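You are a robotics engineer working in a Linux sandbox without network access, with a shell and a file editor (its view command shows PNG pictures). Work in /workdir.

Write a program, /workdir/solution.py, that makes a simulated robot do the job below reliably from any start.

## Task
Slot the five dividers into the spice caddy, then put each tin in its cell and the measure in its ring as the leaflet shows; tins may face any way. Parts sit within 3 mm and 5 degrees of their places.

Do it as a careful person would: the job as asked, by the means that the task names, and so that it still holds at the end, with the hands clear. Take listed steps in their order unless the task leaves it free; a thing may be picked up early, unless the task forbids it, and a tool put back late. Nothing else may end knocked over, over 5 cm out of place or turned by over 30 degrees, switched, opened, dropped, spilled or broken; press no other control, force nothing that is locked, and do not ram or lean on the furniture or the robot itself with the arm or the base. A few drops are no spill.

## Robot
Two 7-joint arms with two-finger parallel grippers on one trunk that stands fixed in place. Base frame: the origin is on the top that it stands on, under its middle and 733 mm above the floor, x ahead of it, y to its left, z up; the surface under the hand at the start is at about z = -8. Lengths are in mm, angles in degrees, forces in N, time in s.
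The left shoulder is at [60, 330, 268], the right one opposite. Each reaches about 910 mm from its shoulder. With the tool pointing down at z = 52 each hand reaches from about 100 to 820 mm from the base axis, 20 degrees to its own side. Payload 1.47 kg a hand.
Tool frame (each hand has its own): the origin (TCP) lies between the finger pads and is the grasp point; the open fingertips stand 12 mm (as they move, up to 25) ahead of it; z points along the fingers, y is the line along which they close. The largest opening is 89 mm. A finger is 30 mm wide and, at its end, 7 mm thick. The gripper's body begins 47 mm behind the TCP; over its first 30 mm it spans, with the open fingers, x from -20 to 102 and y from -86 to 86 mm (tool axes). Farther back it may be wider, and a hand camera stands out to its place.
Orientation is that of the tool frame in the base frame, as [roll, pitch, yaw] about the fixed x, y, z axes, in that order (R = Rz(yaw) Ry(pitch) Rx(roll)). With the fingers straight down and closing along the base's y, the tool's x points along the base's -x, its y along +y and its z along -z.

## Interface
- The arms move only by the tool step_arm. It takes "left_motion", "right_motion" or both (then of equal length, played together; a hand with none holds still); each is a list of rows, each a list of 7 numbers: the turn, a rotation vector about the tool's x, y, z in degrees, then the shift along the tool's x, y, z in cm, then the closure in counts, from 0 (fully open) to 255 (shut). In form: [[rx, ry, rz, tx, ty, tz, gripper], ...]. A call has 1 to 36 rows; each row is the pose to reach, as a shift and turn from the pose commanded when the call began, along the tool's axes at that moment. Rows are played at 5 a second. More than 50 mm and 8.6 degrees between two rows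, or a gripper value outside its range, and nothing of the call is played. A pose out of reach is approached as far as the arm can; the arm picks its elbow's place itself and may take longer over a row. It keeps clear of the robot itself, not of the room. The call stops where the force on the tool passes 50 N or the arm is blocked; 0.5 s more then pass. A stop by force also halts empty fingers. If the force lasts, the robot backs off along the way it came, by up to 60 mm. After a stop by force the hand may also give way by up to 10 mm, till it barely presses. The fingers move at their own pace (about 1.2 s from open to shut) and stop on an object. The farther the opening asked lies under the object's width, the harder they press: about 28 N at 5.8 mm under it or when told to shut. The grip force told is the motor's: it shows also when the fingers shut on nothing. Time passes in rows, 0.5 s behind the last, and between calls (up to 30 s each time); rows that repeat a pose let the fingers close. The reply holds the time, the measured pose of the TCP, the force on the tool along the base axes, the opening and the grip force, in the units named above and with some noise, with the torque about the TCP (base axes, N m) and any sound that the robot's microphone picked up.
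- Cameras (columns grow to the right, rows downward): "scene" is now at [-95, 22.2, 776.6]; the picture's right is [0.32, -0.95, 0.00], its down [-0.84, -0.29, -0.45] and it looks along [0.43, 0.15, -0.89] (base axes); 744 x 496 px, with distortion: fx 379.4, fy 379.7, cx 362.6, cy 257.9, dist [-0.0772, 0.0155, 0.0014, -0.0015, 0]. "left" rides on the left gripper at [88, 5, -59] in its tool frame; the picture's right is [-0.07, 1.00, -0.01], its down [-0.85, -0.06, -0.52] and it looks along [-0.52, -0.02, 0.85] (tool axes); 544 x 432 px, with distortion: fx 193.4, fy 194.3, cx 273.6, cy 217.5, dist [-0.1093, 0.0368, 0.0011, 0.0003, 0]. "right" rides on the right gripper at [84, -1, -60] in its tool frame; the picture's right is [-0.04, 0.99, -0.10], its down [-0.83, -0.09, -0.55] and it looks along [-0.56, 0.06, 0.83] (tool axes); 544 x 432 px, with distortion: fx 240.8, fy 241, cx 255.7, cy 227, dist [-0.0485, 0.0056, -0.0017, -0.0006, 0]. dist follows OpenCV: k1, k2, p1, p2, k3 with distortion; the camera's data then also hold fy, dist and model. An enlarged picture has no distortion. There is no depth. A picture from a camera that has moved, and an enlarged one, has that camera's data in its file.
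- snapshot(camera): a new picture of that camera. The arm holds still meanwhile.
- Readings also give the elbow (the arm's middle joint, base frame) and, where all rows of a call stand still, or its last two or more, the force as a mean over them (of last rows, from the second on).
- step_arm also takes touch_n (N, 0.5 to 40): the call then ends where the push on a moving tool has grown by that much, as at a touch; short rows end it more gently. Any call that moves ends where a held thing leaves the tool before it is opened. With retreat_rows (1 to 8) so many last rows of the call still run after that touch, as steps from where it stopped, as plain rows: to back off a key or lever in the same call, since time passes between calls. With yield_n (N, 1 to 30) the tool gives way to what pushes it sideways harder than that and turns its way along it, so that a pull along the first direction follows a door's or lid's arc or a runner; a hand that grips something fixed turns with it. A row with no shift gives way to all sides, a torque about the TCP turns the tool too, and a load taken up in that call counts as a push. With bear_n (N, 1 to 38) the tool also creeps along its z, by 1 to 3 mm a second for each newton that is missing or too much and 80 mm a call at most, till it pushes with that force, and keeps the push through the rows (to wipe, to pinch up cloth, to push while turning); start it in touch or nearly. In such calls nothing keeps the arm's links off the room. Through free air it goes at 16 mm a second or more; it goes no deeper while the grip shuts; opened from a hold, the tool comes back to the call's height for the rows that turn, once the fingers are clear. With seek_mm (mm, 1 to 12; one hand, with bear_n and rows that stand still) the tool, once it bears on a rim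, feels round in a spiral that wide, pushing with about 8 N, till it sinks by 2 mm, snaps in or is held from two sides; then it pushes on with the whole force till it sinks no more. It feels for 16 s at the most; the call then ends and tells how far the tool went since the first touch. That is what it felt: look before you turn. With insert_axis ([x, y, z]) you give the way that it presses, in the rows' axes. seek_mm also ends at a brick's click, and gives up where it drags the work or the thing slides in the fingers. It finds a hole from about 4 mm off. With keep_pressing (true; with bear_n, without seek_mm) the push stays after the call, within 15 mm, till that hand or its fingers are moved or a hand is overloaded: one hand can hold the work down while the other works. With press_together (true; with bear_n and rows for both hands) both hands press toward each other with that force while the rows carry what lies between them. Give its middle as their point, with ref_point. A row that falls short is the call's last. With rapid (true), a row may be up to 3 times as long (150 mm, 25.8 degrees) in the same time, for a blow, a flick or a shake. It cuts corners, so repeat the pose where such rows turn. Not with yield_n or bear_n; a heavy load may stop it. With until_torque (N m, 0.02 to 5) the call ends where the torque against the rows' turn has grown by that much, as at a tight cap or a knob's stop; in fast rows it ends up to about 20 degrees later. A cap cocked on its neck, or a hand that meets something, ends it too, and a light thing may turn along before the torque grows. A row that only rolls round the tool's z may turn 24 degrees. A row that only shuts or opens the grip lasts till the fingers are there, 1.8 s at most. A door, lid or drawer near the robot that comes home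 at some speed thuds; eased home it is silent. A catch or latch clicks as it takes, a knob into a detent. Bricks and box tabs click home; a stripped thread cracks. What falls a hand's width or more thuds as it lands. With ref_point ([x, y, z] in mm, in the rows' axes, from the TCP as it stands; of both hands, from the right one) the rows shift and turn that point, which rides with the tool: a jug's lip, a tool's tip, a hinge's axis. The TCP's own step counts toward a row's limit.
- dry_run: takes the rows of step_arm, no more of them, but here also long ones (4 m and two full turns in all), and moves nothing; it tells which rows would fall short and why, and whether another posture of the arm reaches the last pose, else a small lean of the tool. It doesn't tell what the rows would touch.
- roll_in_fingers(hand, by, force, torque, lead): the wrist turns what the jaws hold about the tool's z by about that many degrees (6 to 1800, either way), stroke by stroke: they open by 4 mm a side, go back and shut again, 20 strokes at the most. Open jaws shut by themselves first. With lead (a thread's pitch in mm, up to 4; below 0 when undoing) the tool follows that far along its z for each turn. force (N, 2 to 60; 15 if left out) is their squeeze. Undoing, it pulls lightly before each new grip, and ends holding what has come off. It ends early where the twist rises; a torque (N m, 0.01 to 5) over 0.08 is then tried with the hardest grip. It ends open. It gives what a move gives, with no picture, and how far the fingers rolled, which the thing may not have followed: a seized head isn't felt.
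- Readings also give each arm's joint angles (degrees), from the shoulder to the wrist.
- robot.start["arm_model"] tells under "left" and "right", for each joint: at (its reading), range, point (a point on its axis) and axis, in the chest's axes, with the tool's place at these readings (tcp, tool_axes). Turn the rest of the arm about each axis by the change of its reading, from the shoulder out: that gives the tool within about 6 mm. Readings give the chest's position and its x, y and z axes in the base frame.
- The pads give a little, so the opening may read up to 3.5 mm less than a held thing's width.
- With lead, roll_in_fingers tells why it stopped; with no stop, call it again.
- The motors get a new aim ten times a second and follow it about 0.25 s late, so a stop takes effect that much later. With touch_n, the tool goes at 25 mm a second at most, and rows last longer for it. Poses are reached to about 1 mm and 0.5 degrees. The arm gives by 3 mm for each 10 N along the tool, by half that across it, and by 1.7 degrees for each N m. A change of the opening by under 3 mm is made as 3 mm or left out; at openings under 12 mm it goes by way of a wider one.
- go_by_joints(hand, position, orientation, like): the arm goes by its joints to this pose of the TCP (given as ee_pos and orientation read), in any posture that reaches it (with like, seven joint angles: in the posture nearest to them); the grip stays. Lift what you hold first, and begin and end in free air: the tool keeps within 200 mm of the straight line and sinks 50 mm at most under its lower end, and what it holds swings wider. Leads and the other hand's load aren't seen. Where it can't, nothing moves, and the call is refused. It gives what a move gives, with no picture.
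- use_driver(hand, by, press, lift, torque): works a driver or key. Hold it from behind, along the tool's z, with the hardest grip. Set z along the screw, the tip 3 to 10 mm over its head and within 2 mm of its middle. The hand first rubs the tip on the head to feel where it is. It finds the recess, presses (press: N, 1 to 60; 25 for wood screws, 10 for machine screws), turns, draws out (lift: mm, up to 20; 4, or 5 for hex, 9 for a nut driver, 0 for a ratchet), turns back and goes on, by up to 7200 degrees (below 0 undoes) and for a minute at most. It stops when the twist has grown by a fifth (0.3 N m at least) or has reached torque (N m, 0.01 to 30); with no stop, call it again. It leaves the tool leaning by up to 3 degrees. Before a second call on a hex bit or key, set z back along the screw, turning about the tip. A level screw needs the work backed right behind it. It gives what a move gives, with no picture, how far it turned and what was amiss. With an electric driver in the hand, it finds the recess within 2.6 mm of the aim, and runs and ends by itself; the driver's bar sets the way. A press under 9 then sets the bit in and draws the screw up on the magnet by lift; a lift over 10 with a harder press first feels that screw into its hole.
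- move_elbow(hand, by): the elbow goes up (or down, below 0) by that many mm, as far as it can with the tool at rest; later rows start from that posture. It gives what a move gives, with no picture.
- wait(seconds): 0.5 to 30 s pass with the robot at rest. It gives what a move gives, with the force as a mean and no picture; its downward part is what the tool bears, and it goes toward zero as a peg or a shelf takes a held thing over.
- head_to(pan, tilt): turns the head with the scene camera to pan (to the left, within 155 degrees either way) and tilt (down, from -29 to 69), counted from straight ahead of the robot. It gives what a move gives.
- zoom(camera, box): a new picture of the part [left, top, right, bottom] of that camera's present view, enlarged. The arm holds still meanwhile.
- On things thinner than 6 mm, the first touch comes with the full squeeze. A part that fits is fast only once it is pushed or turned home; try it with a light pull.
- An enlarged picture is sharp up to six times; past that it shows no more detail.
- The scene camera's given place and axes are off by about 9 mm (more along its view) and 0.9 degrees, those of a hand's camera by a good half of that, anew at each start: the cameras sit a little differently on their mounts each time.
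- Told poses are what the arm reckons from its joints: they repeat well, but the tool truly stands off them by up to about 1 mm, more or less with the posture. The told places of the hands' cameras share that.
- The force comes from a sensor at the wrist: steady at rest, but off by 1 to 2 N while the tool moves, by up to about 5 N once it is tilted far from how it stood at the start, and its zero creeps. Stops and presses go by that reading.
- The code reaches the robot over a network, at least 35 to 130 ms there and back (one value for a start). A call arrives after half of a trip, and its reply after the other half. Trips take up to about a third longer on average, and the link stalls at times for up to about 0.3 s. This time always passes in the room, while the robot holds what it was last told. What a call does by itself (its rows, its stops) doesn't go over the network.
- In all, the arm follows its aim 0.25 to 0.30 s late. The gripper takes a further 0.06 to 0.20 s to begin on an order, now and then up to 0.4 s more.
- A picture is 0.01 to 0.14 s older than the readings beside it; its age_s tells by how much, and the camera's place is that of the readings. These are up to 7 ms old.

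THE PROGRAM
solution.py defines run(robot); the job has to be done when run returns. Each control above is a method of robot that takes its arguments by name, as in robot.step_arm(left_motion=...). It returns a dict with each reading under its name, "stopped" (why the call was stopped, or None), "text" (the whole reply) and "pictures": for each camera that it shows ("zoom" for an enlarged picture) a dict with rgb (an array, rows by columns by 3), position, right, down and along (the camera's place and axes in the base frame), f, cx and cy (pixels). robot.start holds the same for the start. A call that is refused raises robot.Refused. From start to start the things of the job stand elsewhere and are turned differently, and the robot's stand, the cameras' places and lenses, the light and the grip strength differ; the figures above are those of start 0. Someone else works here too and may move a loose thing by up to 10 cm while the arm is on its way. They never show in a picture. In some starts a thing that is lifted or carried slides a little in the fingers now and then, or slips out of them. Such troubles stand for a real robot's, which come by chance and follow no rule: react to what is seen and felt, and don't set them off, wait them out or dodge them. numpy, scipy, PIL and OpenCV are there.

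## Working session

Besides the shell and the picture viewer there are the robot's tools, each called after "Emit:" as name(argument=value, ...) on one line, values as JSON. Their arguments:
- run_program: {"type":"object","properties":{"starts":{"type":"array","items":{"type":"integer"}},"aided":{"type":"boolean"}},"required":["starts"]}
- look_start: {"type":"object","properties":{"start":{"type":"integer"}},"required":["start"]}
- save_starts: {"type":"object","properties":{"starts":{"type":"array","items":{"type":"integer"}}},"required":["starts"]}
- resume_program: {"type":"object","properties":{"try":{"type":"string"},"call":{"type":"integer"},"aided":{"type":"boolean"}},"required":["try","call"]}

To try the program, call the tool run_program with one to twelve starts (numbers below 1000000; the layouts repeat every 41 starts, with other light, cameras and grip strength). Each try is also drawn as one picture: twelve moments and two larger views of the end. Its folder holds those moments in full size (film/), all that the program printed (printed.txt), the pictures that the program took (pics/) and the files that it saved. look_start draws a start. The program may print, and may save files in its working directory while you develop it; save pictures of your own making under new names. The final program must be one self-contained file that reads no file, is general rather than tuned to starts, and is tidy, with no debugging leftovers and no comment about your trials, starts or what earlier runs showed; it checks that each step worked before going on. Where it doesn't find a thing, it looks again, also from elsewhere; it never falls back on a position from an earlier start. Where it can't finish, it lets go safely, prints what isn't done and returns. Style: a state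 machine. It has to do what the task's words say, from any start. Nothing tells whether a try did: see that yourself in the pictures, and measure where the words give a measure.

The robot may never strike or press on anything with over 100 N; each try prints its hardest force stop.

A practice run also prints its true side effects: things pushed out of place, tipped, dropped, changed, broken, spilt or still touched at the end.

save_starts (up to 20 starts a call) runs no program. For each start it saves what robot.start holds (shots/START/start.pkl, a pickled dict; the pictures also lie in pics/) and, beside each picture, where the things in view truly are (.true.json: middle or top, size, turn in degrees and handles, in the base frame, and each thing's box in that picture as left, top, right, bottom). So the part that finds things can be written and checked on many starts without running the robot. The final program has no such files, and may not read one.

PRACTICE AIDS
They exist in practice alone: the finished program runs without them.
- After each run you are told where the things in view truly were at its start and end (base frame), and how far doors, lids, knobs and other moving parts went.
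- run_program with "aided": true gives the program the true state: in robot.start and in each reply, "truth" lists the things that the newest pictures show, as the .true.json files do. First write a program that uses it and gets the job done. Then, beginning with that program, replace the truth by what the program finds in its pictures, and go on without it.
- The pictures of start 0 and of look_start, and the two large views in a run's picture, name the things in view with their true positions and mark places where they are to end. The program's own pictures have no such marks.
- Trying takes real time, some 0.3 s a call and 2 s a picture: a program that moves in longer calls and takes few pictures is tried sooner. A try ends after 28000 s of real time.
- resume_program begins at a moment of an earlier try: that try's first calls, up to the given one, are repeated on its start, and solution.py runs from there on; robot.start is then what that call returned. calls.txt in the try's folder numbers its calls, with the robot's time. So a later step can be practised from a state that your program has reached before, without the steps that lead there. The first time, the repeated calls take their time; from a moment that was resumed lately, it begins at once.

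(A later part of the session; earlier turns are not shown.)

```bash
cd /workdir && cat src/30_arm.py src/50_room.py
```

```text
# ---------------------------------------------------------------- arms

WIDEST = 88.8
TWIST_LIMIT, SWING_LIMIT = 128.0, 115.0
TOUCH, PUSH = 3.0, 8.0
SLIDE = 9.0


def tip_lead(opening):
    """How far the fingertips stand ahead of the TCP."""
    return np.sqrt(55.0 ** 2 - (opening / 2 - 9.5) ** 2) - 30.0


def hand_boxes(opening):
    """The hand as boxes (low corner, high corner) in the tool frame; the camera comes last."""
    tip, inner = tip_lead(opening), opening / 2
    finger = [((-15, inner, tip - 38), (15, inner + 7, tip)),
              ((-13, inner, tip - 40), (13, inner + 13, tip - 8)),
              ((-14, inner, tip - 52), (14, inner + 24, tip - 39)),
              ((-12, min(inner + 4, 28), -85), (12, 48 + 0.86 * inner, tip - 52))]
    mirrored = [((a[0], -b[1], a[2]), (b[0], -a[1], b[2])) for a, b in finger]
    body = [((-24, -50, -70), (24, 50, -44)), ((-50, -52, -150), (34, 52, -66)),
            ((-45, -45, -260), (45, 45, -150)), ((30, -22, -115), (106, 22, -50))]
    return np.array(finger + mirrored + body, float)


def loaded_boxes(opening, load):
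    if load is None:
        return hand_boxes(opening)
    points = load.surface()
    pieces = np.array_split(points[np.argsort(points[:, 0])], 3)
    return np.r_[hand_boxes(opening), [(piece.min(0), piece.max(0)) for piece in pieces]]


def box_corners(box, margin=0.0):
    return np.array(list(itertools.product(*zip(box[0] - margin, box[1] + margin))))


def clearance(poses, boxes, points):
    """For each pose, the least distance between the points and boxes that ride with the tool."""
    middle, half = boxes.mean(1), (boxes[:, 1] - boxes[:, 0]) / 2
    low, high = boxes[:, 0].min(0) - 40, boxes[:, 1].max(0) + 40
    least = np.full(len(poses), 40.0)
    for i, (pose, axes) in enumerate(zip(poses, axes_of(poses))):
        local = (points - pose[:3]) @ axes
        local = local[np.all((local > low) & (local < high), 1)]
        if len(local):
            out = np.abs(local[:, None] - middle) - half
            least[i] = min(40.0, np.min(norm(np.maximum(out, 0)) + np.minimum(out.max(-1), 0)))
    return least


def lowest(poses, boxes):
    corners = np.concatenate([box_corners(box) for box in boxes])
    return np.asarray(poses)[..., 2] + (axes_of(poses)[..., 2, :] @ corners.T).min(-1)


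def subdivide(start, path, shift, turn):
    """The poses along a path, no farther apart than the given shift and turn."""
    poses = []
    for goal in path:
        change = goal - start
        count = int(max(1, np.ceil(norm(change[:3]) / shift), np.ceil(np.abs(change[3:]).sum() / turn)))
        poses += [start + change * k / count for k in range(1, count + 1)]
        start = goal
    return np.array(poses)


class Kinematics:
    """Postures of one arm with its elbow up."""

    def __init__(self, start, side):
        model = start["arm_model"][side]
        chest, turn = np.array(start["chest position"]), np.array(start["chest axes"])
        self.at = np.array(model["at"])
        self.points = np.array(model["point"]) @ turn + chest
        self.axes = unit(np.array(model["axis"]) @ turn)
        self.tcp = np.array(model["tcp"]) @ turn + chest
        self.tool = Rotation.from_matrix((np.array(model["tool_axes"]) @ turn).T).as_matrix()
        self.limits = np.array(model["range"]).T + [[6], [-6]]
        self.limits[0, [1, 3]] = -48, 32
        self.shoulder = self.points[0]

    def forward(self, joints):
        """Joint places, joint axes, TCPs and tool axes for many sets of joint angles."""
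        turn, shift = np.tile(np.eye(3), (len(joints), 1, 1)), np.zeros((len(joints), 3))
        places, axes = [], []
        for point, axis, angles in zip(self.points, self.axes, np.radians(joints - self.at).T):
            places.append(turn @ point + shift)
            axes.append(turn @ axis)
            turn = turn @ Rotation.from_rotvec(angles[:, None] * axis).as_matrix()
            shift = places[-1] - turn @ point
        return np.stack(places, 1), np.stack(axes, 1), turn @ self.tcp + shift, turn @ self.tool

    def poses(self, joints):
        return pose_from(*self.forward(joints)[2:])

    def solve(self, poses):
        """Joint angles for many poses, and which of the poses they reach."""
        poses = np.asarray(poses)
        goal, sense = axes_of(poses), np.sign(self.axes[0, 2])
        outward = bearing(poses[:, :3] - self.shoulder)
        twist = wrap(poses[:, 3] - outward)
        joints = np.zeros((len(poses), 7)) + [0, 15, 0, 110, 0, 55, 0]
        joints[:, 0], joints[:, 6] = sense * outward, -sense * twist
        freedom = np.array([1, 1, 0.05, 1, 1, 1, 1])
        for _ in range(30):
            places, axes, tcp, tool = self.forward(joints)
            miss = np.c_[poses[:, :3] - tcp, 200 * Rotation.from_matrix(goal @ tool.transpose(0, 2, 1)).as_rotvec()]
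            if np.abs(miss).max() < 0.05:
                break
            rates = np.concatenate([np.cross(axes, tcp[:, None] - places), 200 * axes], 2) * freedom[:, None]
            damping = (10 + 40 * norm(miss))[:, None, None] * np.eye(7)
            step = np.linalg.solve(rates @ rates.transpose(0, 2, 1) + damping, rates @ miss[..., None])
            step = np.degrees(step[..., 0]) * freedom
            joints = np.clip(joints + step / np.maximum(1, np.abs(step).max(1) / 15)[:, None], *self.limits)
        return joints, (norm(miss) < 1.0) & (np.abs(joints[:, 6]) < 165)

    def balls(self, joints):
        """Middles and radii of balls that enclose the arm from its elbow to its wrist."""
        places, axes, _, _ = self.forward(joints)
        elbow, wrist = places[:, 3], places[:, 5]
        back = axes[:, 4] * np.sign(np.sum(axes[:, 4] * (elbow - wrist), 1))[:, None]
        middles = [elbow, places[:, 6]] + [wrist + back * k for k in (0, 60, 120, 180, 240, 300)]
        return np.stack(middles, 1), np.array([90.0, 50, 70, 70, 60, 55, 55, 60])


class Arm:
    """One arm with its gripper and camera. It keeps track of the pose last commanded."""
    zero = np.zeros((2, 3))

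    def __init__(self, robot, side):
        self.robot, self.side = robot, side
        self.kinematics = Kinematics(robot.start, side)
        self.read(robot.start)
        self.aim = self.pose.copy()
        self.closure = 0.0
        self.mount, self.tint, self.drift = np.zeros(6), np.ones(3), np.zeros(3)
        self.unreached = np.zeros((0, 6))
        self.lens = View(robot.start["pictures"][side])
        self.lens_place = (self.lens.place - self.pose[:3]) @ axes_of(self.pose)
        self.lens_axes = axes_of(self.pose).T @ self.lens.axes
        self.load = None

    def read(self, reply):
        def reading(name):
            return np.array(reply[f"{self.side}_{name}"], float)

        axes = Rotation.from_euler("xyz", reading("orientation"), degrees=True).as_matrix()
        self.pose = self.unwound(pose_from(reading("ee_pos"), axes))
        self.force, self.moment = reading("wrist_force") - self.zero[0], reading("moment") - self.zero[1]
        self.opening, self.joints = float(reading("grip_width")), reading("joint angles")
        self.stopped = reply.get("stopped")

    def outward(self, point):
        return bearing(np.asarray(point)[..., :3] - self.kinematics.shoulder)

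    def twist(self, pose):
        return wrap(np.asarray(pose)[..., 3] - self.outward(pose))

    def unwound(self, pose):
        """The same pose, with its yaw counted so that the wrist never turns through its stop."""
        pose = np.array(pose, float)
        pose[..., 3] = self.outward(pose) + self.twist(pose)
        return pose

    def rows(self, poses):
        start = axes_of(self.aim)
        turns = Rotation.from_matrix(start.T @ axes_of(poses)).as_rotvec(degrees=True)
        return np.c_[turns, (poses[:, :3] - self.aim[:3]) @ start / 10, np.full(len(poses), self.closure)].tolist()

    def follow(self, path, pace=40.0, **options):
        """Moves along the path at pace mm a row. Returns whether it came to its end unstopped."""
        poses = subdivide(self.aim, self.unwound(path), pace, 7.5)
        poses = np.r_[poses, poses[-1:]]
        for part in np.array_split(poses, (len(poses) + 21) // 22):
            self.read(self.robot.step_arm(**{f"{self.side}_motion": self.rows(part)}, **options))
            if self.stopped:
                log("  stopped", self.side, self.stopped[:150], self.pose, self.force)  #dbg
                line = subdivide(self.aim, np.r_[[self.aim], part], 0.1, 0.1)
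                self.aim = self.pose + np.clip(min(line - self.pose, key=norm), -0.7, 0.7)
                break
            self.aim = part[-1]
        if norm(self.pose - self.aim) > 8:
            log("  FELL SHORT", self.side, self.aim, self.pose, self.joints)  #dbg
            self.aim = self.pose.copy()
            return False
        return not self.stopped

    def move(self, *path, pace=40.0):
        if not self.follow(path, pace):
            raise Trouble(f"the {self.side} arm did not get where it was sent")

    def feel_down(self, height, doubt, push=TOUCH):
        """Lowers the TCP gently to about that height. Returns where it touched, or None."""
        for z, pace in ((height + doubt, 3.0), (height - doubt, 1.5)):
            if z < self.aim[2] and not self.follow([at_height(self.aim, z)], pace, touch_n=push):
                return self.pose[2]
        return None

    def tare(self):
        """Takes the present force and moment as those of a hand that touches nothing."""
        self.zero = Arm.zero
        self.rest()
        self.zero = self.force, self.moment
        self.force, self.moment = Arm.zero

    def caught(self):
        """Whether something holds the load up."""
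        return bool(self.stopped) or self.force[2] > 1.5 or norm(self.moment[:2]) > 0.22

    def jiggle(self, goal, radius):
        """Goes to a pose close by, in two level loops."""
        start = self.aim
        loops = [shifted(start + share * (self.unwound(goal) - start), radius * heading(720 * share))
                 for share in np.arange(0, 1, 1 / 12)]
        self.follow(loops + [goal], 1.5 + radius / 3, touch_n=PUSH)

    def give_way(self):
        """Yields to what pushes the load sideways or twists it."""
        if norm(self.force[:2]) > 1.5 or abs(self.moment[2]) > 0.15:
            self.move(self.aim + np.r_[0.4 * np.clip(self.force[:2], -4, 4), 0, np.clip(2 * self.moment[2], -1, 1), 0, 0])

    def work_down(self, height, doubt=2.0):
        """Lowers the load till it stands firm. Returns whether the TCP is then at about that height.

        Where it catches higher up than the doubt allows, it is jiggled.
        """
        radius = 0.0
        for _ in range(24):
            log("   work", radius, not self.stopped, self.pose[2] - height, (self.force @ axes_of(self.pose)).round(1), self.moment @ axes_of(self.pose))  #dbg
            above, step = self.pose[2] - height, 3 if radius else 8
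            if (self.stopped or self.force[2] > PUSH) and above < (SLIDE if radius else doubt):
                return True
            radius = radius + 1.8 if self.caught() and above > doubt else 0.0
            if above < -SLIDE or radius > 6:
                break
            self.give_way()
            if radius:
                self.jiggle(shifted(self.aim, (-1 if self.force[2] > 1.5 else -2.5) * UP), radius)
            else:
                self.follow([shifted(self.aim, -step * UP)], 1.5, touch_n=PUSH)
        return False

    def ease_down(self, height):
        """Lowers the load in short steps till it stands. Returns whether the TCP is then at about that height."""
        while not self.caught() and self.aim[2] > height - SLIDE:
            self.follow([shifted(self.aim, -1.5 * UP)])
            log("   ease", self.pose[2] - height, (self.force @ axes_of(self.pose)).round(1))  #dbg
        return self.caught() and self.pose[2] < height + SLIDE

    def swing(self, pose, joints):
        """Goes to the pose by the joints. Returns False, and bars the pose, if the robot finds no way."""
        angles = Rotation.from_matrix(axes_of(pose)).as_euler("xyz", degrees=True)
        try:
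            self.read(self.robot.go_by_joints(hand=self.side, position=pose[:3].tolist(),
                                              orientation=angles.tolist(), like=joints.tolist()))
        except self.robot.Refused:
            self.bar(pose)
            return False
        self.aim = self.unwound(pose)
        if self.stopped or norm(self.pose - self.aim) > 5:
            log("  swing stopped", self.stopped, self.pose, self.aim)  #dbg
            self.aim = self.pose.copy()
            raise Trouble(f"the {self.side} arm was stopped on its way")
        if np.abs(self.joints - joints).max() > 10: log("  POSTURE", self.joints, joints)  #dbg
        return True

    def bar(self, pose):
        self.unreached = np.r_[self.unreached, [self.unwound(pose)]]

    def barred(self, poses):
        """Which of the poses lie close to one to which there was no way."""
        return np.any(norm(self.unwound(poses)[:, None] - self.unreached) < 20, 1)

    def boxes(self):
        return loaded_boxes(self.opening, self.load)

    def carried(self):
        """The load, which is kept in the tool's frame, as it hangs in the room."""
        axes = axes_of(self.pose)
        return self.load.put(self.pose[:3] + axes @ self.load.place, axes @ self.load.axes)

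    def note_load(self, part):
        axes = axes_of(self.pose)
        self.load = part.put((part.place - self.pose[:3]) @ axes, axes.T @ part.axes)

    def has(self, part):
        """Whether the shut fingers stand as far apart as the part is wide."""
        width = part.WIDTH * part.scale
        return max(width - 4.5, 1.0) < self.opening < width + 2

    def grip(self, opening):
        closure = float(np.clip((WIDEST - opening) / WIDEST * 255, 0, 255))
        if closure != self.closure:
            self.closure = closure
            self.read(self.robot.step_arm(**{f"{self.side}_motion": self.rows(np.array([self.aim] * 2))}))

    def let_go(self):
        """Opens the fingers round the load, once they no longer press it down."""
        if self.force[2] > TOUCH:
            self.move(shifted(self.aim, 0.25 * min(self.force[2], 12) * UP))
        self.grip(self.load.opening)
        self.load = None

    def rest(self):
        self.read(self.robot.wait(seconds=0.5))

    def camera_at(self, pose):
        """The view, without a new picture, that the hand's camera has at a pose."""
        view = copy.copy(self.lens)
        view.told_place = pose[:3] + axes_of(pose) @ self.lens_place
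        view.told_axes = axes_of(pose) @ self.lens_axes
        view.remount(self.mount)
        return view

    def previews(self, poses):
        """Such views for many poses, with the fingers and their load masked."""
        free = self.without_hand(self.camera_at(self.pose)).without([self.carried()] if self.load else []).free
        for pose in poses:
            view = self.camera_at(pose)
            view.free = free
            yield view

    def camera_pose(self, place, yaw, tilt):
        """The pose that puts the hand's camera at a place."""
        pose = make_pose(place, yaw, tilt)
        return shifted(pose, -axes_of(pose) @ self.lens_place)

    def look(self, points=None):
        """A picture, enlarged round the points where they fill only a part of it."""
        picture = None
        if points is not None:
            size = np.array(self.lens.rgb.shape[1::-1], float)
            pixels = np.clip(self.camera_at(self.pose).project(np.reshape(points, (-1, 3))), 0, size)
            low, high = pixels.min(0), pixels.max(0)
            share = max(np.max((high - low) / size), 1 / 6)
            if share < 0.85:
                low = np.clip((low + high - share * size) / 2, 0, size * (1 - share))
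                box = np.floor(np.r_[low, low + share * size]).tolist()
                picture = self.robot.zoom(camera=self.side, box=box)["pictures"]["zoom"]
        if picture is None:
            picture = self.robot.snapshot(camera=self.side)["pictures"][self.side]
        return self.without_hand(View(picture, self.mount, self.tint))

    def without_hand(self, view):
        view, margin = view.without([]), 2.0 if self.mount.any() else 6.0
        for box in hand_boxes(self.opening)[:-2]:
            view.hide(self.pose[:3] + np.maximum(box_corners(box, margin), [-99, -99, -85]) @ axes_of(self.pose).T)
        return view


# ---------------------------------------------------------------- moving about the room

CARRY_HEIGHT = 85.0
SURVEY_HEIGHT = 380.0


def column(foot, radius, height):
    return (at_height(foot, 0) + radius * spokes(36) + np.arange(0, height, 12)[:, None, None] * UP).reshape(-1, 3)


def capsule(a, b, radius):
    return (np.linspace(a, b, 4)[:, None] + radius * unit(box_surface((-3, -3, -3), (3, 3, 3), 1))).reshape(-1, 3)


class Room:
    """What stands where, and how an arm gets about in it. One arm works while the other is parked."""

    def __init__(self, robot):
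        self.arms = [Arm(robot, side) for side in ("left", "right")]
        self.working = None
        self.caddy = self.leaflet = None
        self.parts, self.seats, self.footings = [], [], []
        feet = [at_height(arm.kinematics.shoulder, 0) for arm in self.arms]
        self.stand = [column(foot, 64, 340) for foot in feet]
        if "head pan, tilt" in robot.start:
            self.stand += [column([-20, 0, 0], 60, 30), column([-20, 0, 0], 40, 600)]
        self.opposite = {arm: self.upper_arm(other) for arm, other in zip(self.arms, self.arms[::-1])}

    def upper_arm(self, arm):
        """Points round the shoulder and the upper arm of a parked arm."""
        places, axes, _, _ = arm.kinematics.forward(arm.kinematics.solve([self.parking_pose(arm)])[0])
        shoulder, elbow, hinge = places[0, 1], places[0, 3], axes[0, 1]
        return np.r_[capsule(shoulder - 40 * hinge, shoulder + 60 * hinge, 85), capsule(shoulder, elbow, 65)]

    @property
    def table(self):
        return self.caddy.place[2] - Caddy.HEIGHT * self.caddy.scale

    def tall_things(self):
        """Points on the robot's stand, on the leaflet, and on a fence along the back of the work top."""
        if self.leaflet is None:
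            return np.concatenate(self.stand)
        fence = self.leaflet.world(box_surface((-900, 160, 110), (900, 180, 190), 20))
        return np.concatenate(self.stand + [self.leaflet.surface(), fence])

    def move_caddy(self, caddy):
        """Notes a new place for the caddy and for the loose parts in it."""
        for part in self.parts:
            if self.caddy.covers(part.middle):
                part.place = caddy.world(self.caddy.local(part.place))
                part.axes = caddy.axes @ self.caddy.axes.T @ part.axes
        self.caddy = caddy

    def seated(self, kind=Part):
        return [seat.part(self.caddy) for seat in self.seats if seat.filled and issubclass(seat.kind, kind)]

    def low_things(self, near):
        """Points on the caddy and on the parts round a place."""
        parts = [part for part in self.parts + self.seated() if apart(part.place, near) < 300]
        return np.concatenate([thing.surface() for thing in [self.caddy] + parts])

    def without(self, parts):
        """The room as it would be with these loose parts taken away."""
        other = copy.copy(self)
        other.parts = [part for part in self.parts if part not in parts]
        return other

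    def loose(self, kind):
        return [part for part in self.parts if isinstance(part, kind)]

    def empty_seats(self, kind=Part):
        return [seat for seat in self.seats if not seat.filled and issubclass(seat.kind, kind)]

    def lacks(self, kind):
        return len(self.loose(kind)) < len(self.empty_seats(kind))

    def parts_for(self, seat):
        if seat.colour is None:
            return self.loose(seat.kind)
        tins, seats = [tin for tin in self.loose(Tin) if tin.colour is not None], self.empty_seats(Tin)
        pairs = match_colours([tin.colour for tin in tins], [other.colour for other in seats]) if tins else []
        return [tins[i] for i, j in pairs if seats[j] is seat]

    def unidentified(self):
        return [tin for tin in self.loose(Tin) if tin.colour is None]

    def footing(self, part):
        """A list with the level spot outside the caddy on which a cylinder stands or lies, if it does."""
        spot = at_height(part.middle, part.surface()[:, 2].min())
        level = isinstance(part, Cylinder) and abs(wrap(part.lean, 90)) < 4 and spot[2] < self.table + 10
        return [spot] if level and not self.caddy.covers(spot, 45) else []

    def free_places(self, part, yaws=(None,)):
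        """Where the part could be stood, or laid toward these yaws, for a while. A tin's own seat isn't offered."""
        feet = [] if isinstance(part, Divider) else self.footing(part) + self.footings
        goals = [Spot(type(part), foot, yaw) for foot in feet for yaw in yaws]
        if None in yaws:
            goals += [seat for seat in self.empty_seats(type(part))
                      if seat.colour is None or part not in self.parts_for(seat)]
        room = self.without([part] if part.lean > 45 else [])
        return [goal for goal in goals if not room.in_the_way(goal.part(self.caddy))]

    def in_the_way(self, placed):
        """The loose parts that take up some of a placed part's room."""
        tree = cKDTree(placed.surface())
        return [part for part in self.parts if tree.query(part.surface())[0].min() < 4]

    def leeway(self, arm, joints, boxes):
        """For each posture, how far the arm stays from the tall things."""
        points = np.r_[self.tall_things(), self.opposite[arm]]
        middles, radii = arm.kinematics.balls(joints)
        gaps = cKDTree(points).query(middles)[0]
        if self.caddy:
            gaps = np.minimum(gaps, middles[..., 2] - self.table - 50)
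        return np.minimum(clearance(arm.kinematics.poses(joints), boxes, points), (gaps - radii).min(1))

    def headroom(self, poses, boxes):
        """How far each pose stays above the height at which things are carried."""
        floor = self.table + CARRY_HEIGHT if self.leaflet else SURVEY_HEIGHT - 80
        return lowest(poses, boxes) - floor

    def routes(self, arm, goal):
        """Lists of poses that lead to the goal, from the plainest to the most roundabout."""
        start, goal = arm.aim, arm.unwound(goal)
        yield [goal]
        for rise in (15, 50, 110, 190):
            up, over = (at_height(end, max(start[2], goal[2]) + rise) for end in (start, goal))
            middle = (up + over) / 2
            yield from ([*stops, goal] for stops in ([middle], [up], [over], [up, over], [up, middle, over]))
        chance = np.random.default_rng(0)
        for spread, count in itertools.product(np.linspace(10, 200, 150), (1, 2, 3)):
            stray = chance.normal(size=(count, 6)) * [1, 1, 1, 0.3, 0.2, 0] * spread
            yield [*(np.linspace(start, goal, count + 2)[1:-1] + at_height(stray, np.abs(stray[:, 2]))), goal]

    def travel(self, arm, goal):
        if not self.get_to(arm, goal):
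            raise Trouble(f"the {arm.side} arm has no clear way to where it is needed")

    def get_to(self, arm, goal):
        """Takes the arm to a pose above the work, by the first route that is clear. Returns whether there was one."""
        if self.working not in (None, arm):
            self.park(self.working)
        self.working = arm
        if norm(arm.unwound(goal) - arm.aim) < 0.5:
            return True
        boxes = arm.boxes()
        ends = np.r_[[arm.joints], arm.kinematics.solve([goal])[0]]
        tightest = self.leeway(arm, ends, boxes).min() - 2
        dip = min(self.headroom(arm.kinematics.poses(ends), boxes).min(), 0) - 6
        for gap, route in itertools.product((18, 8), self.routes(arm, goal)):
            if arm.barred(route).any():
                continue
            postures, reached = arm.kinematics.solve(route)
            swept = subdivide(arm.joints, postures, 2, 10)
            if (reached.all() and self.headroom(arm.kinematics.poses(swept), boxes).min() > dip
                    and self.leeway(arm, swept, boxes).min() > min(gap, tightest)):
                if len(route) > 1: log("  route", gap, np.array(route).round().tolist())  #dbg
                return all(arm.swing(*stage) for stage in zip(route, postures)) or self.get_to(arm, goal)
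        log("  NO ROUTE", arm.aim, goal)  #dbg
        arm.bar(goal)
        return False

    def parking_pose(self, arm):
        shoulder = arm.kinematics.shoulder
        yaw = np.sign(shoulder[1]) * 45
        return make_pose(at_height(shoulder + 380 * heading(yaw), SURVEY_HEIGHT), yaw, 10)

    def park(self, arm):
        self.working = arm
        if not any(self.get_to(arm, shifted(self.parking_pose(arm), rise * UP)) for rise in (0, 25, -25, 50)):
            raise Trouble(f"the {arm.side} arm can't be parked")
        self.working = None

    def usable(self, arm, poses, boxes, gap=22.0):
        """Which of the poses the arm can take with that much leeway."""
        joints, good = arm.kinematics.solve(poses)
        good &= (np.abs(joints[:, 6]) < TWIST_LIMIT) & (np.abs(joints[:, 0]) < SWING_LIMIT) & ~arm.barred(poses)
        if good.any():
            good[good] = self.leeway(arm, joints[good], boxes) > gap
        return good

    def travel_to_any(self, arm, poses, gap=22.0):
        """Goes to the first of the poses that is clear above the work. Returns whether there was one."""
        poses, boxes = np.asarray(poses), arm.boxes()
        poses = poses[self.usable(arm, poses, boxes, gap) & (self.headroom(poses, boxes) > 0)]
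        return any(self.get_to(arm, pose) for pose in poses[:8])

    def watch(self, arm, place, points, concern=1.0):
        """A picture of the points from about that place, or None if the camera can't be got there.

        concern tells how much it matters that none of them is hidden.
        """
        inward = -heading(arm.outward(place))
        ways = np.array(list(itertools.product((0, 90, -90), (0, 90), range(-120, 121, 30), (5, 25, 45))))
        poses = np.array([arm.camera_pose(place + back * inward + rise * UP, arm.outward(place) + twist, tilt)
                          for back, rise, twist, tilt in ways])
        hidden = np.array([1 - view.sample(points)[1].mean() for view in arm.previews(poses)])
        turns = np.abs(arm.unwound(poses) - arm.aim)[:, 3:].sum(1)
        costs = concern * hidden + np.abs(ways) @ [1 / 300, 1 / 300, 1 / 1000, 0] + turns / 1000
        return self.look(arm, points) if self.travel_to_any(arm, poses[np.argsort(costs)]) else None

    def overlook(self, arm, point, yaw, height):
        """Takes the arm's camera over a point of the caddy, with about that yaw, so that it sees enough of the rim."""
        inner = np.array([Caddy.HALF_X - 35, Caddy.HALF_Y - 35, 0])
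        place = self.caddy.world(np.clip(self.caddy.local(point), -inner, inner)) + height * UP
        inward, hiding = -heading(arm.outward(place)), self.seated(Cylinder)
        ways = np.array(list(itertools.product((0, 40, -40, 90, -90, 150), (0, 50, 110),
                                               (0, 30, -30, 70, -70), (0, -15, 15))))
        poses = np.array([arm.camera_pose(place + back * inward + rise * UP, yaw + turn, 20 + tilt)
                          for back, rise, turn, tilt in ways])
        costs = np.abs(ways).sum(1) + 1000 * ~arm.kinematics.solve(poses)[1]
        best = np.argsort(costs)[:60]
        sights = np.array([min(self.caddy.sides_in_sight(view.without(hiding))) for view in arm.previews(poses[best])])
        if not self.travel_to_any(arm, poses[best][np.argsort(costs[best] + 15 * np.maximum(16 - sights, 0))]):
            raise Trouble(f"the {arm.side} hand can't get a view of the caddy")

    def look(self, arm, points=None):
        """A picture in which whatever the robot's stand covers is masked."""
        arm.rest()
        view = arm.look(points)
        for post in self.stand[:2]:
            for rings in np.array_split(post, 7):
                if np.min((rings - view.place) @ view.axes[:, 2]) > 20:
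                    view.hide(rings - (rings - rings.mean(0)) * [0.25, 0.25, -0.4])
        return view

    def nearest_arm(self, point):
        return min(self.arms, key=lambda arm: apart(arm.kinematics.shoulder, point))
```

```bash
cd /workdir && cat src/60_planning.py src/70_looking.py
```

```text
# ---------------------------------------------------------------- planning

Transfer = namedtuple("Transfer", "cost arm part hold pick goal place final")
DETOUR = 10.0


def hover(room, poses, boxes, least=20.0):
    """The poses drawn up, square to the closing line, till the boxes are at carrying height."""
    closing = axes_of(poses)[..., 1]
    way = UP - closing * closing[..., 2:]
    raised = np.array(poses)
    raised[..., :3] += way / way[..., 2:] * np.maximum(3 - room.headroom(poses, boxes), least)[..., None]
    return raised


def best_grip(room, arm, part, hold, obstacles):
    """The cost and the pose of the best way for the arm to have that hold on the part where it is."""
    poses = arm.unwound(part.tool_poses(hold, part.SPINS))
    hand, loaded = hand_boxes(part.opening), loaded_boxes(part.opening, hold)
    poses = poses[(np.abs(poses[:, 5]) < 16) & (axes_of(poses)[:, 2, 2] < -0.2)
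                  & (lowest(poses, hand) > room.table + 6)]
    if len(poses):
        poses = poses[room.usable(arm, poses, hand, 6)]
    if len(poses):
        poses = poses[room.usable(arm, hover(room, poses, loaded), loaded, 6)]
    if not len(poses):
        return np.inf, None
    gaps, joints = clearance(poses, hand, obstacles), arm.kinematics.solve(poses)[0]
    costs = (20 * np.exp(-gaps / 2) + 20 * np.exp(-room.leeway(arm, joints, hand) / 10) + np.abs(poses[:, 5]) / 8
             + (arm.twist(poses) / 110) ** 2 + (np.maximum(np.abs(joints[:, 0]) - 85, 0) / 8) ** 2)
    costs[gaps < -1] = np.inf
    return costs.min(), poses[np.argmin(costs)] if gaps.max() >= -1 else None


def cheapest(transfers):
    return min(filter(None, transfers), key=lambda transfer: transfer.cost, default=None)


def plan_transfer(room, part, goals, arms, final=True):
    """The best way for one of the arms to take the part to one of the goals in one grip, or None.

    goals maps seats or spots to what each costs.
    """
    best, least = None, np.inf
    ends = {goal: goal.part(room.caddy) for goal in goals}
    obstacles = {end: room.without([part]).low_things(end.place) for end in (part, *ends.values())}
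    ways = [(cost + (arm is not room.working), arm, hold) for arm in arms for cost, hold in part.holds()]
    for cost, arm, hold in sorted(ways, key=lambda way: way[0]):
        if cost + min(goals.values(), default=np.inf) + 1 >= least:
            break
        pick_cost, pick = best_grip(room, arm, part, hold, obstacles[part])
        for goal, end in ends.items():
            total = cost + pick_cost + goals[goal]
            if total < least:
                place_cost, place = best_grip(room, arm, end, hold, obstacles[end])
                if total + place_cost < least:
                    least = total + place_cost
                    best = Transfer(least, arm, part, hold, pick, goal, place, final)
    return best


def plan_stopover(room, part, seat=None, away_from=None):
    """A transfer that stands the part in a free place; if a seat is given, in one from which it can go on to it."""
    goals = {}
    for goal in room.free_places(part):
        placed = goal.part(room.caddy)
        if away_from and apart(placed.place, away_from.place) < 150:
            continue
        onward = seat and plan_transfer(room.without([part]), placed, {seat: 0}, room.arms)
        if onward or not seat:
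            goals[goal] = DETOUR + (onward.cost if seat else 0) + (7 - goal.step if goal in room.seats else 0)
    return plan_transfer(room, part, goals, room.arms, final=False)


def plan_righting(room, part):
    """A transfer that stands a lying part up, or that first lays it down where this is easier."""
    direct, goals = plan_stopover(room, part), {}
    if direct and direct.cost < 2.8 * DETOUR:
        return direct
    for goal in room.free_places(part, range(0, 360, 45)):
        onward = len(goals) < 12 and plan_stopover(room.without([part]), goal.part(room.caddy))
        if onward:
            goals[goal] = onward.cost + DETOUR / 2
    return cheapest([direct, plan_transfer(room, part, goals, room.arms, final=False)])


def plan_clearing(room, part):
    """A transfer of a neighbour that keeps the hand from the part."""
    unhindered = plan_righting(room.without(room.parts), part)
    if unhindered is None:
        return None
    return cheapest(plan_stopover(room, other, away_from=part) for other in room.without([part]).parts
                    if clearance([unhindered.pick], hand_boxes(part.opening), other.surface())[0] < 2)


def plan_for(room, seat):
    """The next transfer toward filling the seat, or None."""
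    parts, intruders = room.parts_for(seat), room.in_the_way(seat.part(room.caddy))
    for intruder in intruders:
        if intruder not in parts:
            return plan_stopover(room, intruder)
    direct = cheapest(plan_transfer(room, part, {seat: 0}, room.arms) for part in intruders or parts)
    if direct and direct.cost < 1.5 * DETOUR:
        return direct
    return cheapest([direct] + [plan_stopover(room, part, seat) for part in intruders or parts])


def plans(room):
    """Transfers toward the leaflet's next step, the likeliest first; None for those that can't be made.

    Tins that lie on their side are stood up first, so that their lids can be told apart.
    """
    kind, step = room.empty_seats()[0].kind, room.empty_seats()[0].step
    source = np.mean([part.middle for part in room.loose(kind)] or [room.caddy.place], 0)
    shoulder = room.nearest_arm(source).kinematics.shoulder
    seats = sorted((seat for seat in room.empty_seats() if seat.step == step),
                   key=lambda seat: -apart(seat.part(room.caddy).place, shoulder))
    for part in room.loose(kind):
        if part.lean > 45 or part in room.unidentified():
            righting = plan_righting(room, part)
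            if righting is None or righting.cost > 3.5 * DETOUR:
                yield plan_clearing(room, part)
            yield righting
    yield from (plan_for(room, seat) for seat in seats)
    yield from (plan_clearing(room, part) for seat in seats for part in room.parts_for(seat))


# ---------------------------------------------------------------- keeping track of things

MOUNT_SPREAD = 5, 5, 5, 0.6, 0.6, 0.6
WOOD = np.array([200.0, 165.0, 100.0])
SCAN_REACH = 350.0
KINDS = LongDivider, ShortDivider, Tin, Measure


def plausible(room, part):
    """Whether a part can rest where it seems to, and is not a picture or a piece of the caddy."""
    points, caddy = part.surface(), room.caddy
    x, y, _ = room.leaflet.local(part.middle)
    if abs(x) < Leaflet.HALF and y > 0 or not -7 < points[:, 2].min() - room.table < 45:
        return False
    if apart(room.nearest_arm(part.middle).kinematics.shoulder, part.middle) < 75:
        return False
    if isinstance(part, Divider):
        return not caddy.covers(part.middle, 3) or caddy.covers(part.middle, -14)
    if apart(part.place, caddy.world(Caddy.RING)) < 20 and part.place[2] < caddy.place[2] + 3:
        return False
    return not 30 < part.lean < 60 or caddy.covers(part.middle, 20)


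def feel_floor(room, arm):
    """The height of the empty caddy's floor as the shut fingers feel it, or None if it is out of their reach."""
    floor, boxes = room.caddy.world(-Caddy.DEPTH * UP), hand_boxes(0)
    outward = arm.outward(floor)
    poses = np.array([make_pose(floor - back * heading(outward), outward + twist, tilt)
                      for tilt, twist, back in itertools.product((0, 12, -12, 24), (0, 60, -60), (0, 50, -50))])
    poses[:, 2] += floor[2] - lowest(poses, boxes)
    poses = poses[room.usable(arm, poses, boxes) & (clearance(poses, boxes, room.caddy.surface()) > 10)]
    arm.grip(0)
    if not len(poses) or not room.travel_to_any(arm, hover(room, poses, boxes)):
        return None
    above = arm.aim
    lead = above[2] - lowest(above, boxes)
    touched = arm.feel_down(floor[2] + lead, 6)
    log("floor", arm.pose, touched and touched - lead - floor[2], arm.force)  #dbg
    arm.move(above)
    return None if touched is None or touched > floor[2] + lead + 6 else touched - lead


def scan(room, middle, turn):
    """Looks at the work top round a point from three sides, and notes the parts that are there."""
    arm, ground = room.nearest_arm(middle), at_height(middle, room.table)
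    points = Patch(ground + 40 * UP, 260, 40).points
    arm.grip(WIDEST)
    views = [room.watch(arm, ground + 380 * UP + 130 * heading(arm.outward(middle) + turn + side), points)
             for side in (-120, 0, 120)]
    if any(views):
        take_stock(room, list(filter(None, views)), ground)


def take_stock(room, views, ground):
    """Replaces what is known of the parts round a point, as far as the pictures show them whole."""
    def in_sight(part):
        points = (part.core()[:, None] + 20 * spokes(8)).reshape(-1, 3)
        counts = np.sum([view.sample(points)[1] for view in views], 0)
        return np.abs(points - ground).max() < SCAN_REACH and counts.all() and counts.mean() > min(1.5, len(views) - 0.5)

    def still_there(part):
        seen, share = part.located(views)
        return share > 0.55 and apart(seen.middle, part.middle) < 4

    room.parts = [part for part in room.parts if not in_sight(part) or still_there(part)]
    for kind, guess in ((Tin, standing_guesses), (Measure, standing_guesses), (Divider, divider_guesses),
                        (Tin, lying_guesses), (Measure, lying_guesses)):
        if room.lacks(kind):
            found = confirmed(guess(kind, views, ground, SCAN_REACH + 20, room.caddy.scale), views,
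                              room.parts + room.seated(), lambda part: plausible(room, part))
            room.parts += filter(in_sight, found)
    log("scanned", ground, len(views), [len(room.loose(kind)) for kind in KINDS])  #dbg


def fit_caddy(room, view, hiding, guess=None):
    """Fits the caddy to a picture in which some things hide parts of it. Returns whether it fits."""
    view = view.without(hiding + room.seated(Cylinder))
    caddy, share = (guess or room.caddy).fitted([view], [8, 8, 1, 0, 0, 3], (8, 4, 2, 1.5))
    log("   caddy", room.caddy.local(caddy.place), wrap(caddy.yaw - room.caddy.yaw), share, caddy.sides_borne_out(view))  #dbg
    if share > 0.55 and min(caddy.sides_borne_out(view)) >= 8:
        room.move_caddy(caddy)
    return room.caddy is caddy


def examine(room, arm, seat, yaw):
    """The tin or the measure that stands in a seat, as seen from right above it, or None."""
    room.overlook(arm, seat.part(room.caddy).place, yaw, 200)
    view = room.look(arm, room.caddy.corners(25))
    if not fit_caddy(room, view, [seat.part(room.caddy)]):
        raise Trouble("the caddy is not where it was")
    seen, share = seat.part(room.caddy).located([view])
    seen.colour = seat.colour
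    log("   CHECK", seat.name, (seen.place - seat.part(room.caddy).place) @ room.caddy.axes, seen.lean, share, arm.drift)  #dbg
    return seen if share > 0.5 else None


def relocate_caddy(room, arm):
    """Looks for the caddy from high above, as it may have been moved."""
    former = room.caddy
    for turn in (0, 60, -60):
        room.overlook(arm, former.place, arm.outward(former.place) + turn, 330)
        hiding = [arm.carried()] if arm.load else []
        view = room.look(arm, former.corners(110))
        if fit_caddy(room, view, hiding):
            return
        guess = find_caddy([view.without(hiding)], former.place, 320, former.scale)
        guess.axes = turn_by(UP * (former.yaw + wrap(guess.yaw - former.yaw, 180)))
        log("   caddy sought", guess.place, guess.yaw)  #dbg
        if fit_caddy(room, view, hiding, guess):
            return
    raise Trouble("the caddy is not to be found")
```

```bash
cd /workdir && cat src/80_job.py
```

```text
# ---------------------------------------------------------------- the state machine

PATIENCE, DETOURS = 5, 10


class Job:
    """Each state is a method that does one step, checks it and returns the next state."""

    def __init__(self, robot):
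        self.robot, self.room = robot, Room(robot)
        self.transfer = self.origin = None
        self.setbacks = self.detours = self.inspections = 0

    def run(self):
        state = self.stand_ready
        while state:
            state = _enter(self, state)  #dbg
            try:
                state = state()
            except (Trouble, self.robot.Refused) as trouble:
                log("TROUBLE", trouble)  #dbg
                state = self.after_setback(trouble)
        left = [seat.name for seat in self.room.empty_seats()] if self.room.seats else ["everything"]
        print("Not done: " + ", ".join(left) if left else "The caddy is complete.")

    def after_setback(self, trouble):
        self.setbacks += 1
        if self.setbacks <= PATIENCE:
            return self.recover if self.room.seats else self.find_work
        print(f"Giving up: {trouble}.")
        if self.setbacks > PATIENCE + 2 or self.room.working is None:
            return None
        return self.put_back if self.room.working.load else self.finish

    def stand_ready(self):
        for arm in self.room.arms:
            arm.move(at_height(arm.aim, SURVEY_HEIGHT))
            pose = self.room.parking_pose(arm)
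            if not arm.swing(pose, arm.kinematics.solve([pose])[0][0]):
                arm.move(pose)
        return self.find_work

    def find_work(self):
        room, views = self.room, []
        for places in (((510, 330), (570, 60), (360, -30)), ((700, 250), (450, -150), (400, 650))):
            for arm in room.arms:
                arm.grip(WIDEST)
                for x, y in places:
                    place = np.array([x, y * np.sign(arm.kinematics.shoulder[1]), SURVEY_HEIGHT + 70])
                    if room.travel_to_any(arm, [arm.camera_pose(place, arm.outward(place) / 2, 22)]):
                        views.append(room.look(arm))
            middle = np.array([480.0, 0, 0])
            caddy = find_caddy(views, at_height(middle, find_table(views, middle) + 24), (450, 600))
            caddy, share = caddy.fitted(views, [20, 20, 20, 0, 0, 5, 4], (16, 10, 6))
            log("caddy", caddy.place, caddy.yaw, caddy.scale, share)  #dbg
            leaflet = find_leaflet(views, caddy, caddy.place[2] - Caddy.HEIGHT)
            if share > 0.2 and leaflet:
                room.caddy = caddy
                room.leaflet, _ = leaflet.fitted(list(filter(leaflet.faces, views)), [20, 20, 5, 0, 0, 5], (16, 10, 6))
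                return self.calibrate
        raise Trouble("the caddy or its leaflet is not to be seen")

    def calibrate(self):
        """Measures the caddy from all round and feels its floor, which also tells how each camera sits."""
        room = self.room
        for arm in room.arms[::-1]:
            caddy, views = room.caddy, []
            outward = arm.outward(caddy.place)
            arm.grip(WIDEST)
            for twist, tilt, height in ((-115, 25, 200), (-60, 0, 190), (0, 35, 330), (0, 5, 180),
                                        (60, 35, 220), (115, 5, 200)):
                yaw = outward + twist
                place = caddy.place + height * UP + 3 * (30 - tilt) * heading(yaw)
                ways = sorted(itertools.product((0, 50, 100, 170, -60, -120), (0, 40, 80, 140, 200)), key=norm)
                if room.travel_to_any(arm, [arm.camera_pose(place - back * heading(outward) + rise * UP, yaw, tilt)
                                            for back, rise in ways]):
                    views.append(room.look(arm, caddy.corners(15)))
            for side in (110, -110):
                views.append(room.watch(arm, caddy.place + 330 * UP + 230 * heading(outward + side), caddy.corners(15)))
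            views = list(filter(None, views))
            caddy, share = caddy.fitted(views, [20, 20, 20, 0, 0, 5, 6, *MOUNT_SPREAD], (16, 10, 5, 2.5, 1.5))
            log("rough", arm.side, len(views), caddy.place, caddy.yaw, caddy.scale * 100, share, views[0].mount)  #dbg
            if len(views) < 4 or share < 0.85:
                raise Trouble("the caddy could not be measured")
            room.caddy = caddy = with_ring_placed(caddy, views)
            floor = feel_floor(room, arm)
            if floor is not None:
                caddy = caddy.put(at_height(caddy.place, floor + Caddy.DEPTH * caddy.scale), caddy.axes)
                room.caddy, share = caddy.fitted(views, [5, 5, 0, 0, 0, 1, 2, *MOUNT_SPREAD], (4, 2.5, 1.5))
            log("calibrated", arm.side, len(views), room.caddy.place, room.caddy.yaw, room.caddy.scale * 100, share, views[0].mount)  #dbg
            wood = Patch(caddy.world(-Caddy.DEPTH * UP), 40, 10).points
            arm.mount = views[0].mount
            arm.tint = np.median([view.sample(wood)[0] for view in views], (0, 1, 2)) / WOOD
            log("tint", arm.tint)  #dbg
        return self.read_leaflet

    def read_leaflet(self):
        room = self.room
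        panel = room.leaflet.sheet((135, 50), (85, 65), 10)
        for offset, arm in itertools.product(([0, -190, 230], [-90, -260, 180], [60, -220, 330]), room.arms):
            arm.grip(WIDEST)
            view = room.watch(arm, panel.middle + room.leaflet.axes @ offset, panel.points, 4)
            colours = read_plan(view, room.leaflet) if view else None
            if colours is not None:
                room.seats = list_seats(colours)
                return self.search
        raise Trouble("the leaflet can't be read")

    def search(self):
        """Looks over the work top, the likeliest places first, till no part is missing."""
        room = self.room
        sides = sorted(([-350, -30, 0], [350, -30, 0]), key=lambda side: -(room.leaflet.axes @ side)[1])
        farther = [[0, -150, 0], [400, -250, 0], [-400, -250, 0], [650, 0, 0], [-650, 0, 0]]
        places = [room.caddy.place + room.leaflet.axes @ offset for offset in sides + farther]
        if self.transfer:
            places.insert(0, self.transfer.part.middle)
        for place in places:
            scan(room, place, 40 * self.setbacks)
            if not any(map(room.lacks, KINDS)):
                break
        return self.identify

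    def identify(self):
        """Takes a close look at the lid of each standing tin that has not had one."""
        room = self.room
        tins = [tin for tin in room.unidentified() if tin.lean < 45]
        arm = room.nearest_arm(np.mean([tin.place for tin in tins] or [room.caddy.place], 0))
        while tins:
            tin = min(tins, key=lambda other: apart(other.place, arm.pose))
            tins.remove(tin)
            for rise, other in itertools.product((125, 220), sorted(room.arms, key=lambda other: other is not arm)):
                if tin.colour is None:
                    other.grip(WIDEST)
                    view = room.watch(other, tin.place + rise * UP, tin.lid(), 4)
                    tin.colour = tin.lid_colour(view) if view else None
                    log("   lid", tin.middle, tin.colour)  #dbg
        return self.choose

    def choose(self):
        seats = self.room.empty_seats()
        if not seats:
            return self.inspect if self.inspections < 3 else self.finish
        transfer = next(filter(None, plans(self.room)), None)
        if transfer is None or self.detours > DETOURS:
            raise Trouble(f"no part can be brought to the place of {seats[0].name}")
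        log("PLAN", transfer.part.name, getattr(transfer.goal, "name", "spot"), transfer.arm.side, transfer.cost, transfer.final, transfer.pick, transfer.place)  #dbg
        self.transfer = transfer
        return self.approach

    def approach(self):
        """Takes a close look at the part, to see that it is still there and just how it stands."""
        room, arm, expected = self.room, self.transfer.arm, self.transfer.part
        views, around = [], expected.surface()[:, None] + 20 * spokes(4)
        if isinstance(expected, Divider) or expected.lean > 4:
            arm.grip(WIDEST)
            views = list(filter(None, [room.watch(arm, expected.middle + 200 * UP, around, 4)]))
        slotted = isinstance(expected, Divider) and room.caddy.covers(expected.middle)
        if slotted:
            relocate_caddy(room, arm)
        arm.grip(expected.opening)
        if not room.travel_to_any(arm, [hover(room, self.transfer.pick, arm.boxes(), rise) for rise in (70, 20)], 5):
            raise Trouble(f"the hand can't get above the {expected.name}")
        part, share = (expected, 1.0) if slotted else expected.located(views + [room.look(arm, around)])
        log("   close", expected.local(part.place), part.lean, share)  #dbg
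        if share < 0.55 or apart(part.middle, expected.middle) > 10:
            room.parts.remove(expected)
            raise Trouble(f"the {part.name} is not where it was")
        room.parts[room.parts.index(expected)] = part
        transfer = plan_transfer(room, part, {self.transfer.goal: 0}, [arm], final=self.transfer.final)
        if transfer is None:
            self.detours += 1
            return self.choose
        self.transfer = transfer
        return self.grasp

    def grasp(self):
        room, (_, arm, part, hold, pick, *_) = self.room, self.transfer
        above = hover(room, pick, loaded_boxes(part.opening, hold))
        if np.abs(arm.unwound(above) - arm.aim)[3:].max() > 20:
            room.travel(arm, above)
        near = pick + (above - pick) * min(1, 30 / (above - pick)[2])
        arm.move(near)
        arm.follow([pick], 5, touch_n=TOUCH)
        if norm(arm.pose - pick) > 2.5:
            raise Trouble(f"the fingers met something on their way round the {part.name}")
        arm.grip(0)
        log("   grip", arm.opening, part.WIDTH * part.scale, arm.pose - pick, arm.force)  #dbg
        if not arm.has(part):
            arm.grip(part.opening)
            raise Trouble(f"the fingers missed the {part.name}")
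        arm.load, self.origin = hold, None if room.caddy.covers(part.middle) else part
        room.parts.remove(part)
        room.footings += room.footing(part)
        arm.move(near, pace=12)
        arm.move(above)
        return self.carry

    def carry(self):
        """Takes the part over the caddy, and looks how it sits in the fingers and where the caddy stands."""
        room, arm, part, place = self.room, self.transfer.arm, self.transfer.part, self.aim_at_goal()
        if isinstance(part, Cylinder):
            room.overlook(arm, place[:3], place[3], 200)
            view = room.look(arm, arm.carried().surface()[:, None] + 12 * spokes(4))
            before = arm.carried()  #dbg
            carried, share = arm.carried().located_in_hand(view)
            log("   in hand", before.local(carried.place), Rotation.from_matrix(before.axes.T @ carried.axes).as_rotvec(degrees=True), share, arm.opening, arm.force)  #dbg
            if share > 0.4:
                arm.note_load(carried)
        elif not room.travel_to_any(arm, [hover(room, shifted(place, ahead * heading(place[3])), arm.boxes())
                                          for ahead in (-12, 0)], 5):
            raise Trouble(f"the {part.name} can't be taken over the caddy")
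        if not arm.has(part):
            raise Trouble(f"the {part.name} has slipped out of the fingers")
        if not fit_caddy(room, room.look(arm), [arm.carried()]):
            relocate_caddy(room, arm)
        room.travel(arm, hover(room, self.aim_at_goal(), arm.boxes()))
        return self.slot_in if isinstance(part, Divider) else self.lower

    def aim_at_goal(self):
        """Works out anew where the tool has to stand for the held part to be in its place."""
        room, arm = self.room, self.transfer.arm
        placed = self.transfer.goal.part(room.caddy)
        _, place = best_grip(room, arm, placed, arm.load, room.low_things(placed.place))
        if place is None:
            raise Trouble(f"the {placed.name} can't be set down as it is held")
        self.transfer = self.transfer._replace(place=shifted(place, -turn_by(place[3] * UP) @ arm.drift))
        return self.transfer.place

    def slot_in(self):
        """Dips the divider's near end into its slot, slides it up to the wall and lets the far end in."""
        arm = self.transfer.arm
        seated = self.transfer.goal.part(self.room.caddy).spun_like(arm.carried())

        def pose(ahead, near, far):
            """With the divider's lower corners that much ahead of their places, and that high over the rim."""
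            pitch = (far - near) / (2 * seated.HALF * seated.scale)
            rise = Caddy.DEPTH * seated.scale + (near + far) / 2
            change = np.array([ahead + seated.HEIGHT * pitch, 0, rise, 0, np.degrees(pitch), 0, 0])
            return seated.nudged(change).tool_poses(arm.load, [0])[0]

        arm.move(pose(-2, 14, 28))
        arm.tare()
        arm.follow([pose(-2, -6, 10)], 2, touch_n=PUSH)
        log("   dip", not arm.stopped, (arm.force @ axes_of(arm.pose)).round(1), arm.moment @ axes_of(arm.pose))  #dbg
        for radius in (2, 3):
            if arm.caught():
                arm.jiggle(pose(-1 - radius, -6, 10), radius)
                log("   dip jiggled", not arm.stopped, (arm.force @ axes_of(arm.pose)).round(1), arm.moment @ axes_of(arm.pose))  #dbg
        for ahead in () if arm.caught() else (0.5, 2, 3.5, 5):
            arm.follow([pose(ahead, -6, 8)], 1.5, touch_n=PUSH)
            log("   slide", ahead, not arm.stopped, (arm.force @ axes_of(arm.pose)).round(1), arm.moment @ axes_of(arm.pose))  #dbg
            if arm.force @ seated.axes[:, 0] < -0.7:
                arm.follow([pose(ahead, -6, -6)], 1, touch_n=PUSH)
                return self.set_down
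        raise Trouble(f"the {seated.name} did not find its slot")

    def lower(self):
        arm, place = self.transfer.arm, self.transfer.place
        arm.move(shifted(place, (Caddy.DEPTH + 8) * UP))
        arm.tare()
        arm.follow([shifted(place, 3 * UP)], 3, touch_n=TOUCH)
        return self.set_down

    def set_down(self):
        arm, part, place = self.transfer.arm, self.transfer.part, self.transfer.place
        stands = arm.ease_down(place[2]) if isinstance(part, Tin) else arm.work_down(place[2])
        if not stands or not arm.has(part):
            raise Trouble(f"the {part.name} did not go down into its place")
        log("   down", arm.pose - place)  #dbg
        arm.let_go()
        return self.press if isinstance(part, Divider) else self.check

    def press(self):
        """Presses the divider home with shut fingers, which also tells how high it stands."""
        room, arm, place = self.room, self.transfer.arm, self.transfer.place
        placed = self.transfer.goal.part(room.caddy)
        height = place[2] + placed.place[2] - lowest(place, hand_boxes(0))
        arm.move(at_height(arm.aim, height + 10), pace=12)
        arm.grip(0)
        touched = arm.feel_down(height, 6)
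        log("   pressed", touched and touched - height, arm.force)  #dbg
        arm.move(hover(room, arm.aim, arm.boxes()))
        arm.look()  #dbg
        return self.note(placed, touched is not None and abs(touched - height) < 2.5)

    def check(self):
        """Looks how the part stands in its seat. What it is off by goes to correct the arm's aim."""
        room, (_, arm, part, _, _, goal, place, final) = self.room, self.transfer
        arm.move(hover(room, arm.aim, arm.boxes()), pace=20)
        if not final:
            return self.note(goal.part(room.caddy), False)
        seen = examine(room, arm, goal, place[3])
        if seen is None:
            raise Trouble(f"the {part.name} is not to be seen in its place")
        miss = at_height(seen.place - goal.part(room.caddy).place, 0)
        if norm(miss) < 4:
            arm.drift += 0.5 * miss @ turn_by(place[3] * UP)
        return self.note(seen, norm(miss) < min(1.8 + 0.2 * self.detours, 2.4) and seen.lean < 4)

    def inspect(self):
        """Looks once more at every tin and at the measure, as later work may have moved them."""
        room, arm = self.room, self.room.nearest_arm(self.room.caddy.place)
        arm.grip(WIDEST)
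        for seat in room.seats:
            if issubclass(seat.kind, Cylinder):
                seen = examine(room, arm, seat, arm.outward(room.caddy.place))
                seat.filled = seen is not None and seen.lean < 4 and apart(seen.place, seat.part(room.caddy).place) < 2.4
                if seen is not None and not seat.filled:
                    room.parts.append(seen)
        self.inspections += 1
        return self.choose if room.empty_seats() else self.finish

    def note(self, placed, exact):
        """Counts the seat as filled, or the part as one that is still to be moved."""
        if exact and self.transfer.final:
            self.transfer.goal.filled = True
            self.setbacks = self.detours = 0
        else:
            self.room.parts.append(self.transfer.part.put(placed.place, placed.axes))
            self.detours += 1
        return self.identify

    def recover(self):
        """Draws the hand up and finds the caddy again."""
        room = self.room
        arm, former = room.working, room.caddy
        arm.look()  #dbg
        arm.follow([hover(room, arm.aim, arm.boxes(), 0)], 15)
        if arm.load and not arm.has(arm.load):
            arm.load = None
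        relocate_caddy(room, arm)
        if arm.load:
            again = apart(former.place, room.caddy.place) > 8 or isinstance(arm.load, Cylinder) and self.setbacks % 2
            return self.carry if again else self.put_back
        return self.search

    def put_back(self):
        """Stands the part where it was taken from, or else in a free place."""
        room, arm = self.room, self.transfer.arm
        ends = [goal.part(room.caddy) for goal in room.free_places(self.transfer.part)]
        if self.origin:
            ends.insert(0 if self.origin.lean < 4 else len(ends), self.origin)
        for placed in ends:
            _, pose = best_grip(room, arm, placed, arm.load, room.low_things(placed.place))
            if pose is not None and room.get_to(arm, hover(room, pose, arm.boxes())):
                arm.tare()
                arm.feel_down(pose[2] + 3, 12, PUSH)
                log("   put back", arm.pose - pose, bool(arm.stopped))  #dbg
                arm.let_go()
                arm.move(hover(room, arm.aim, arm.boxes()), pace=15)
                return self.note(placed, False) if self.setbacks <= PATIENCE else self.finish
        raise Trouble(f"there is no place to put the {arm.load.name} down")

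    def finish(self):
        self.room.park(self.room.working)


def run(robot):
    Job(robot).run()
```

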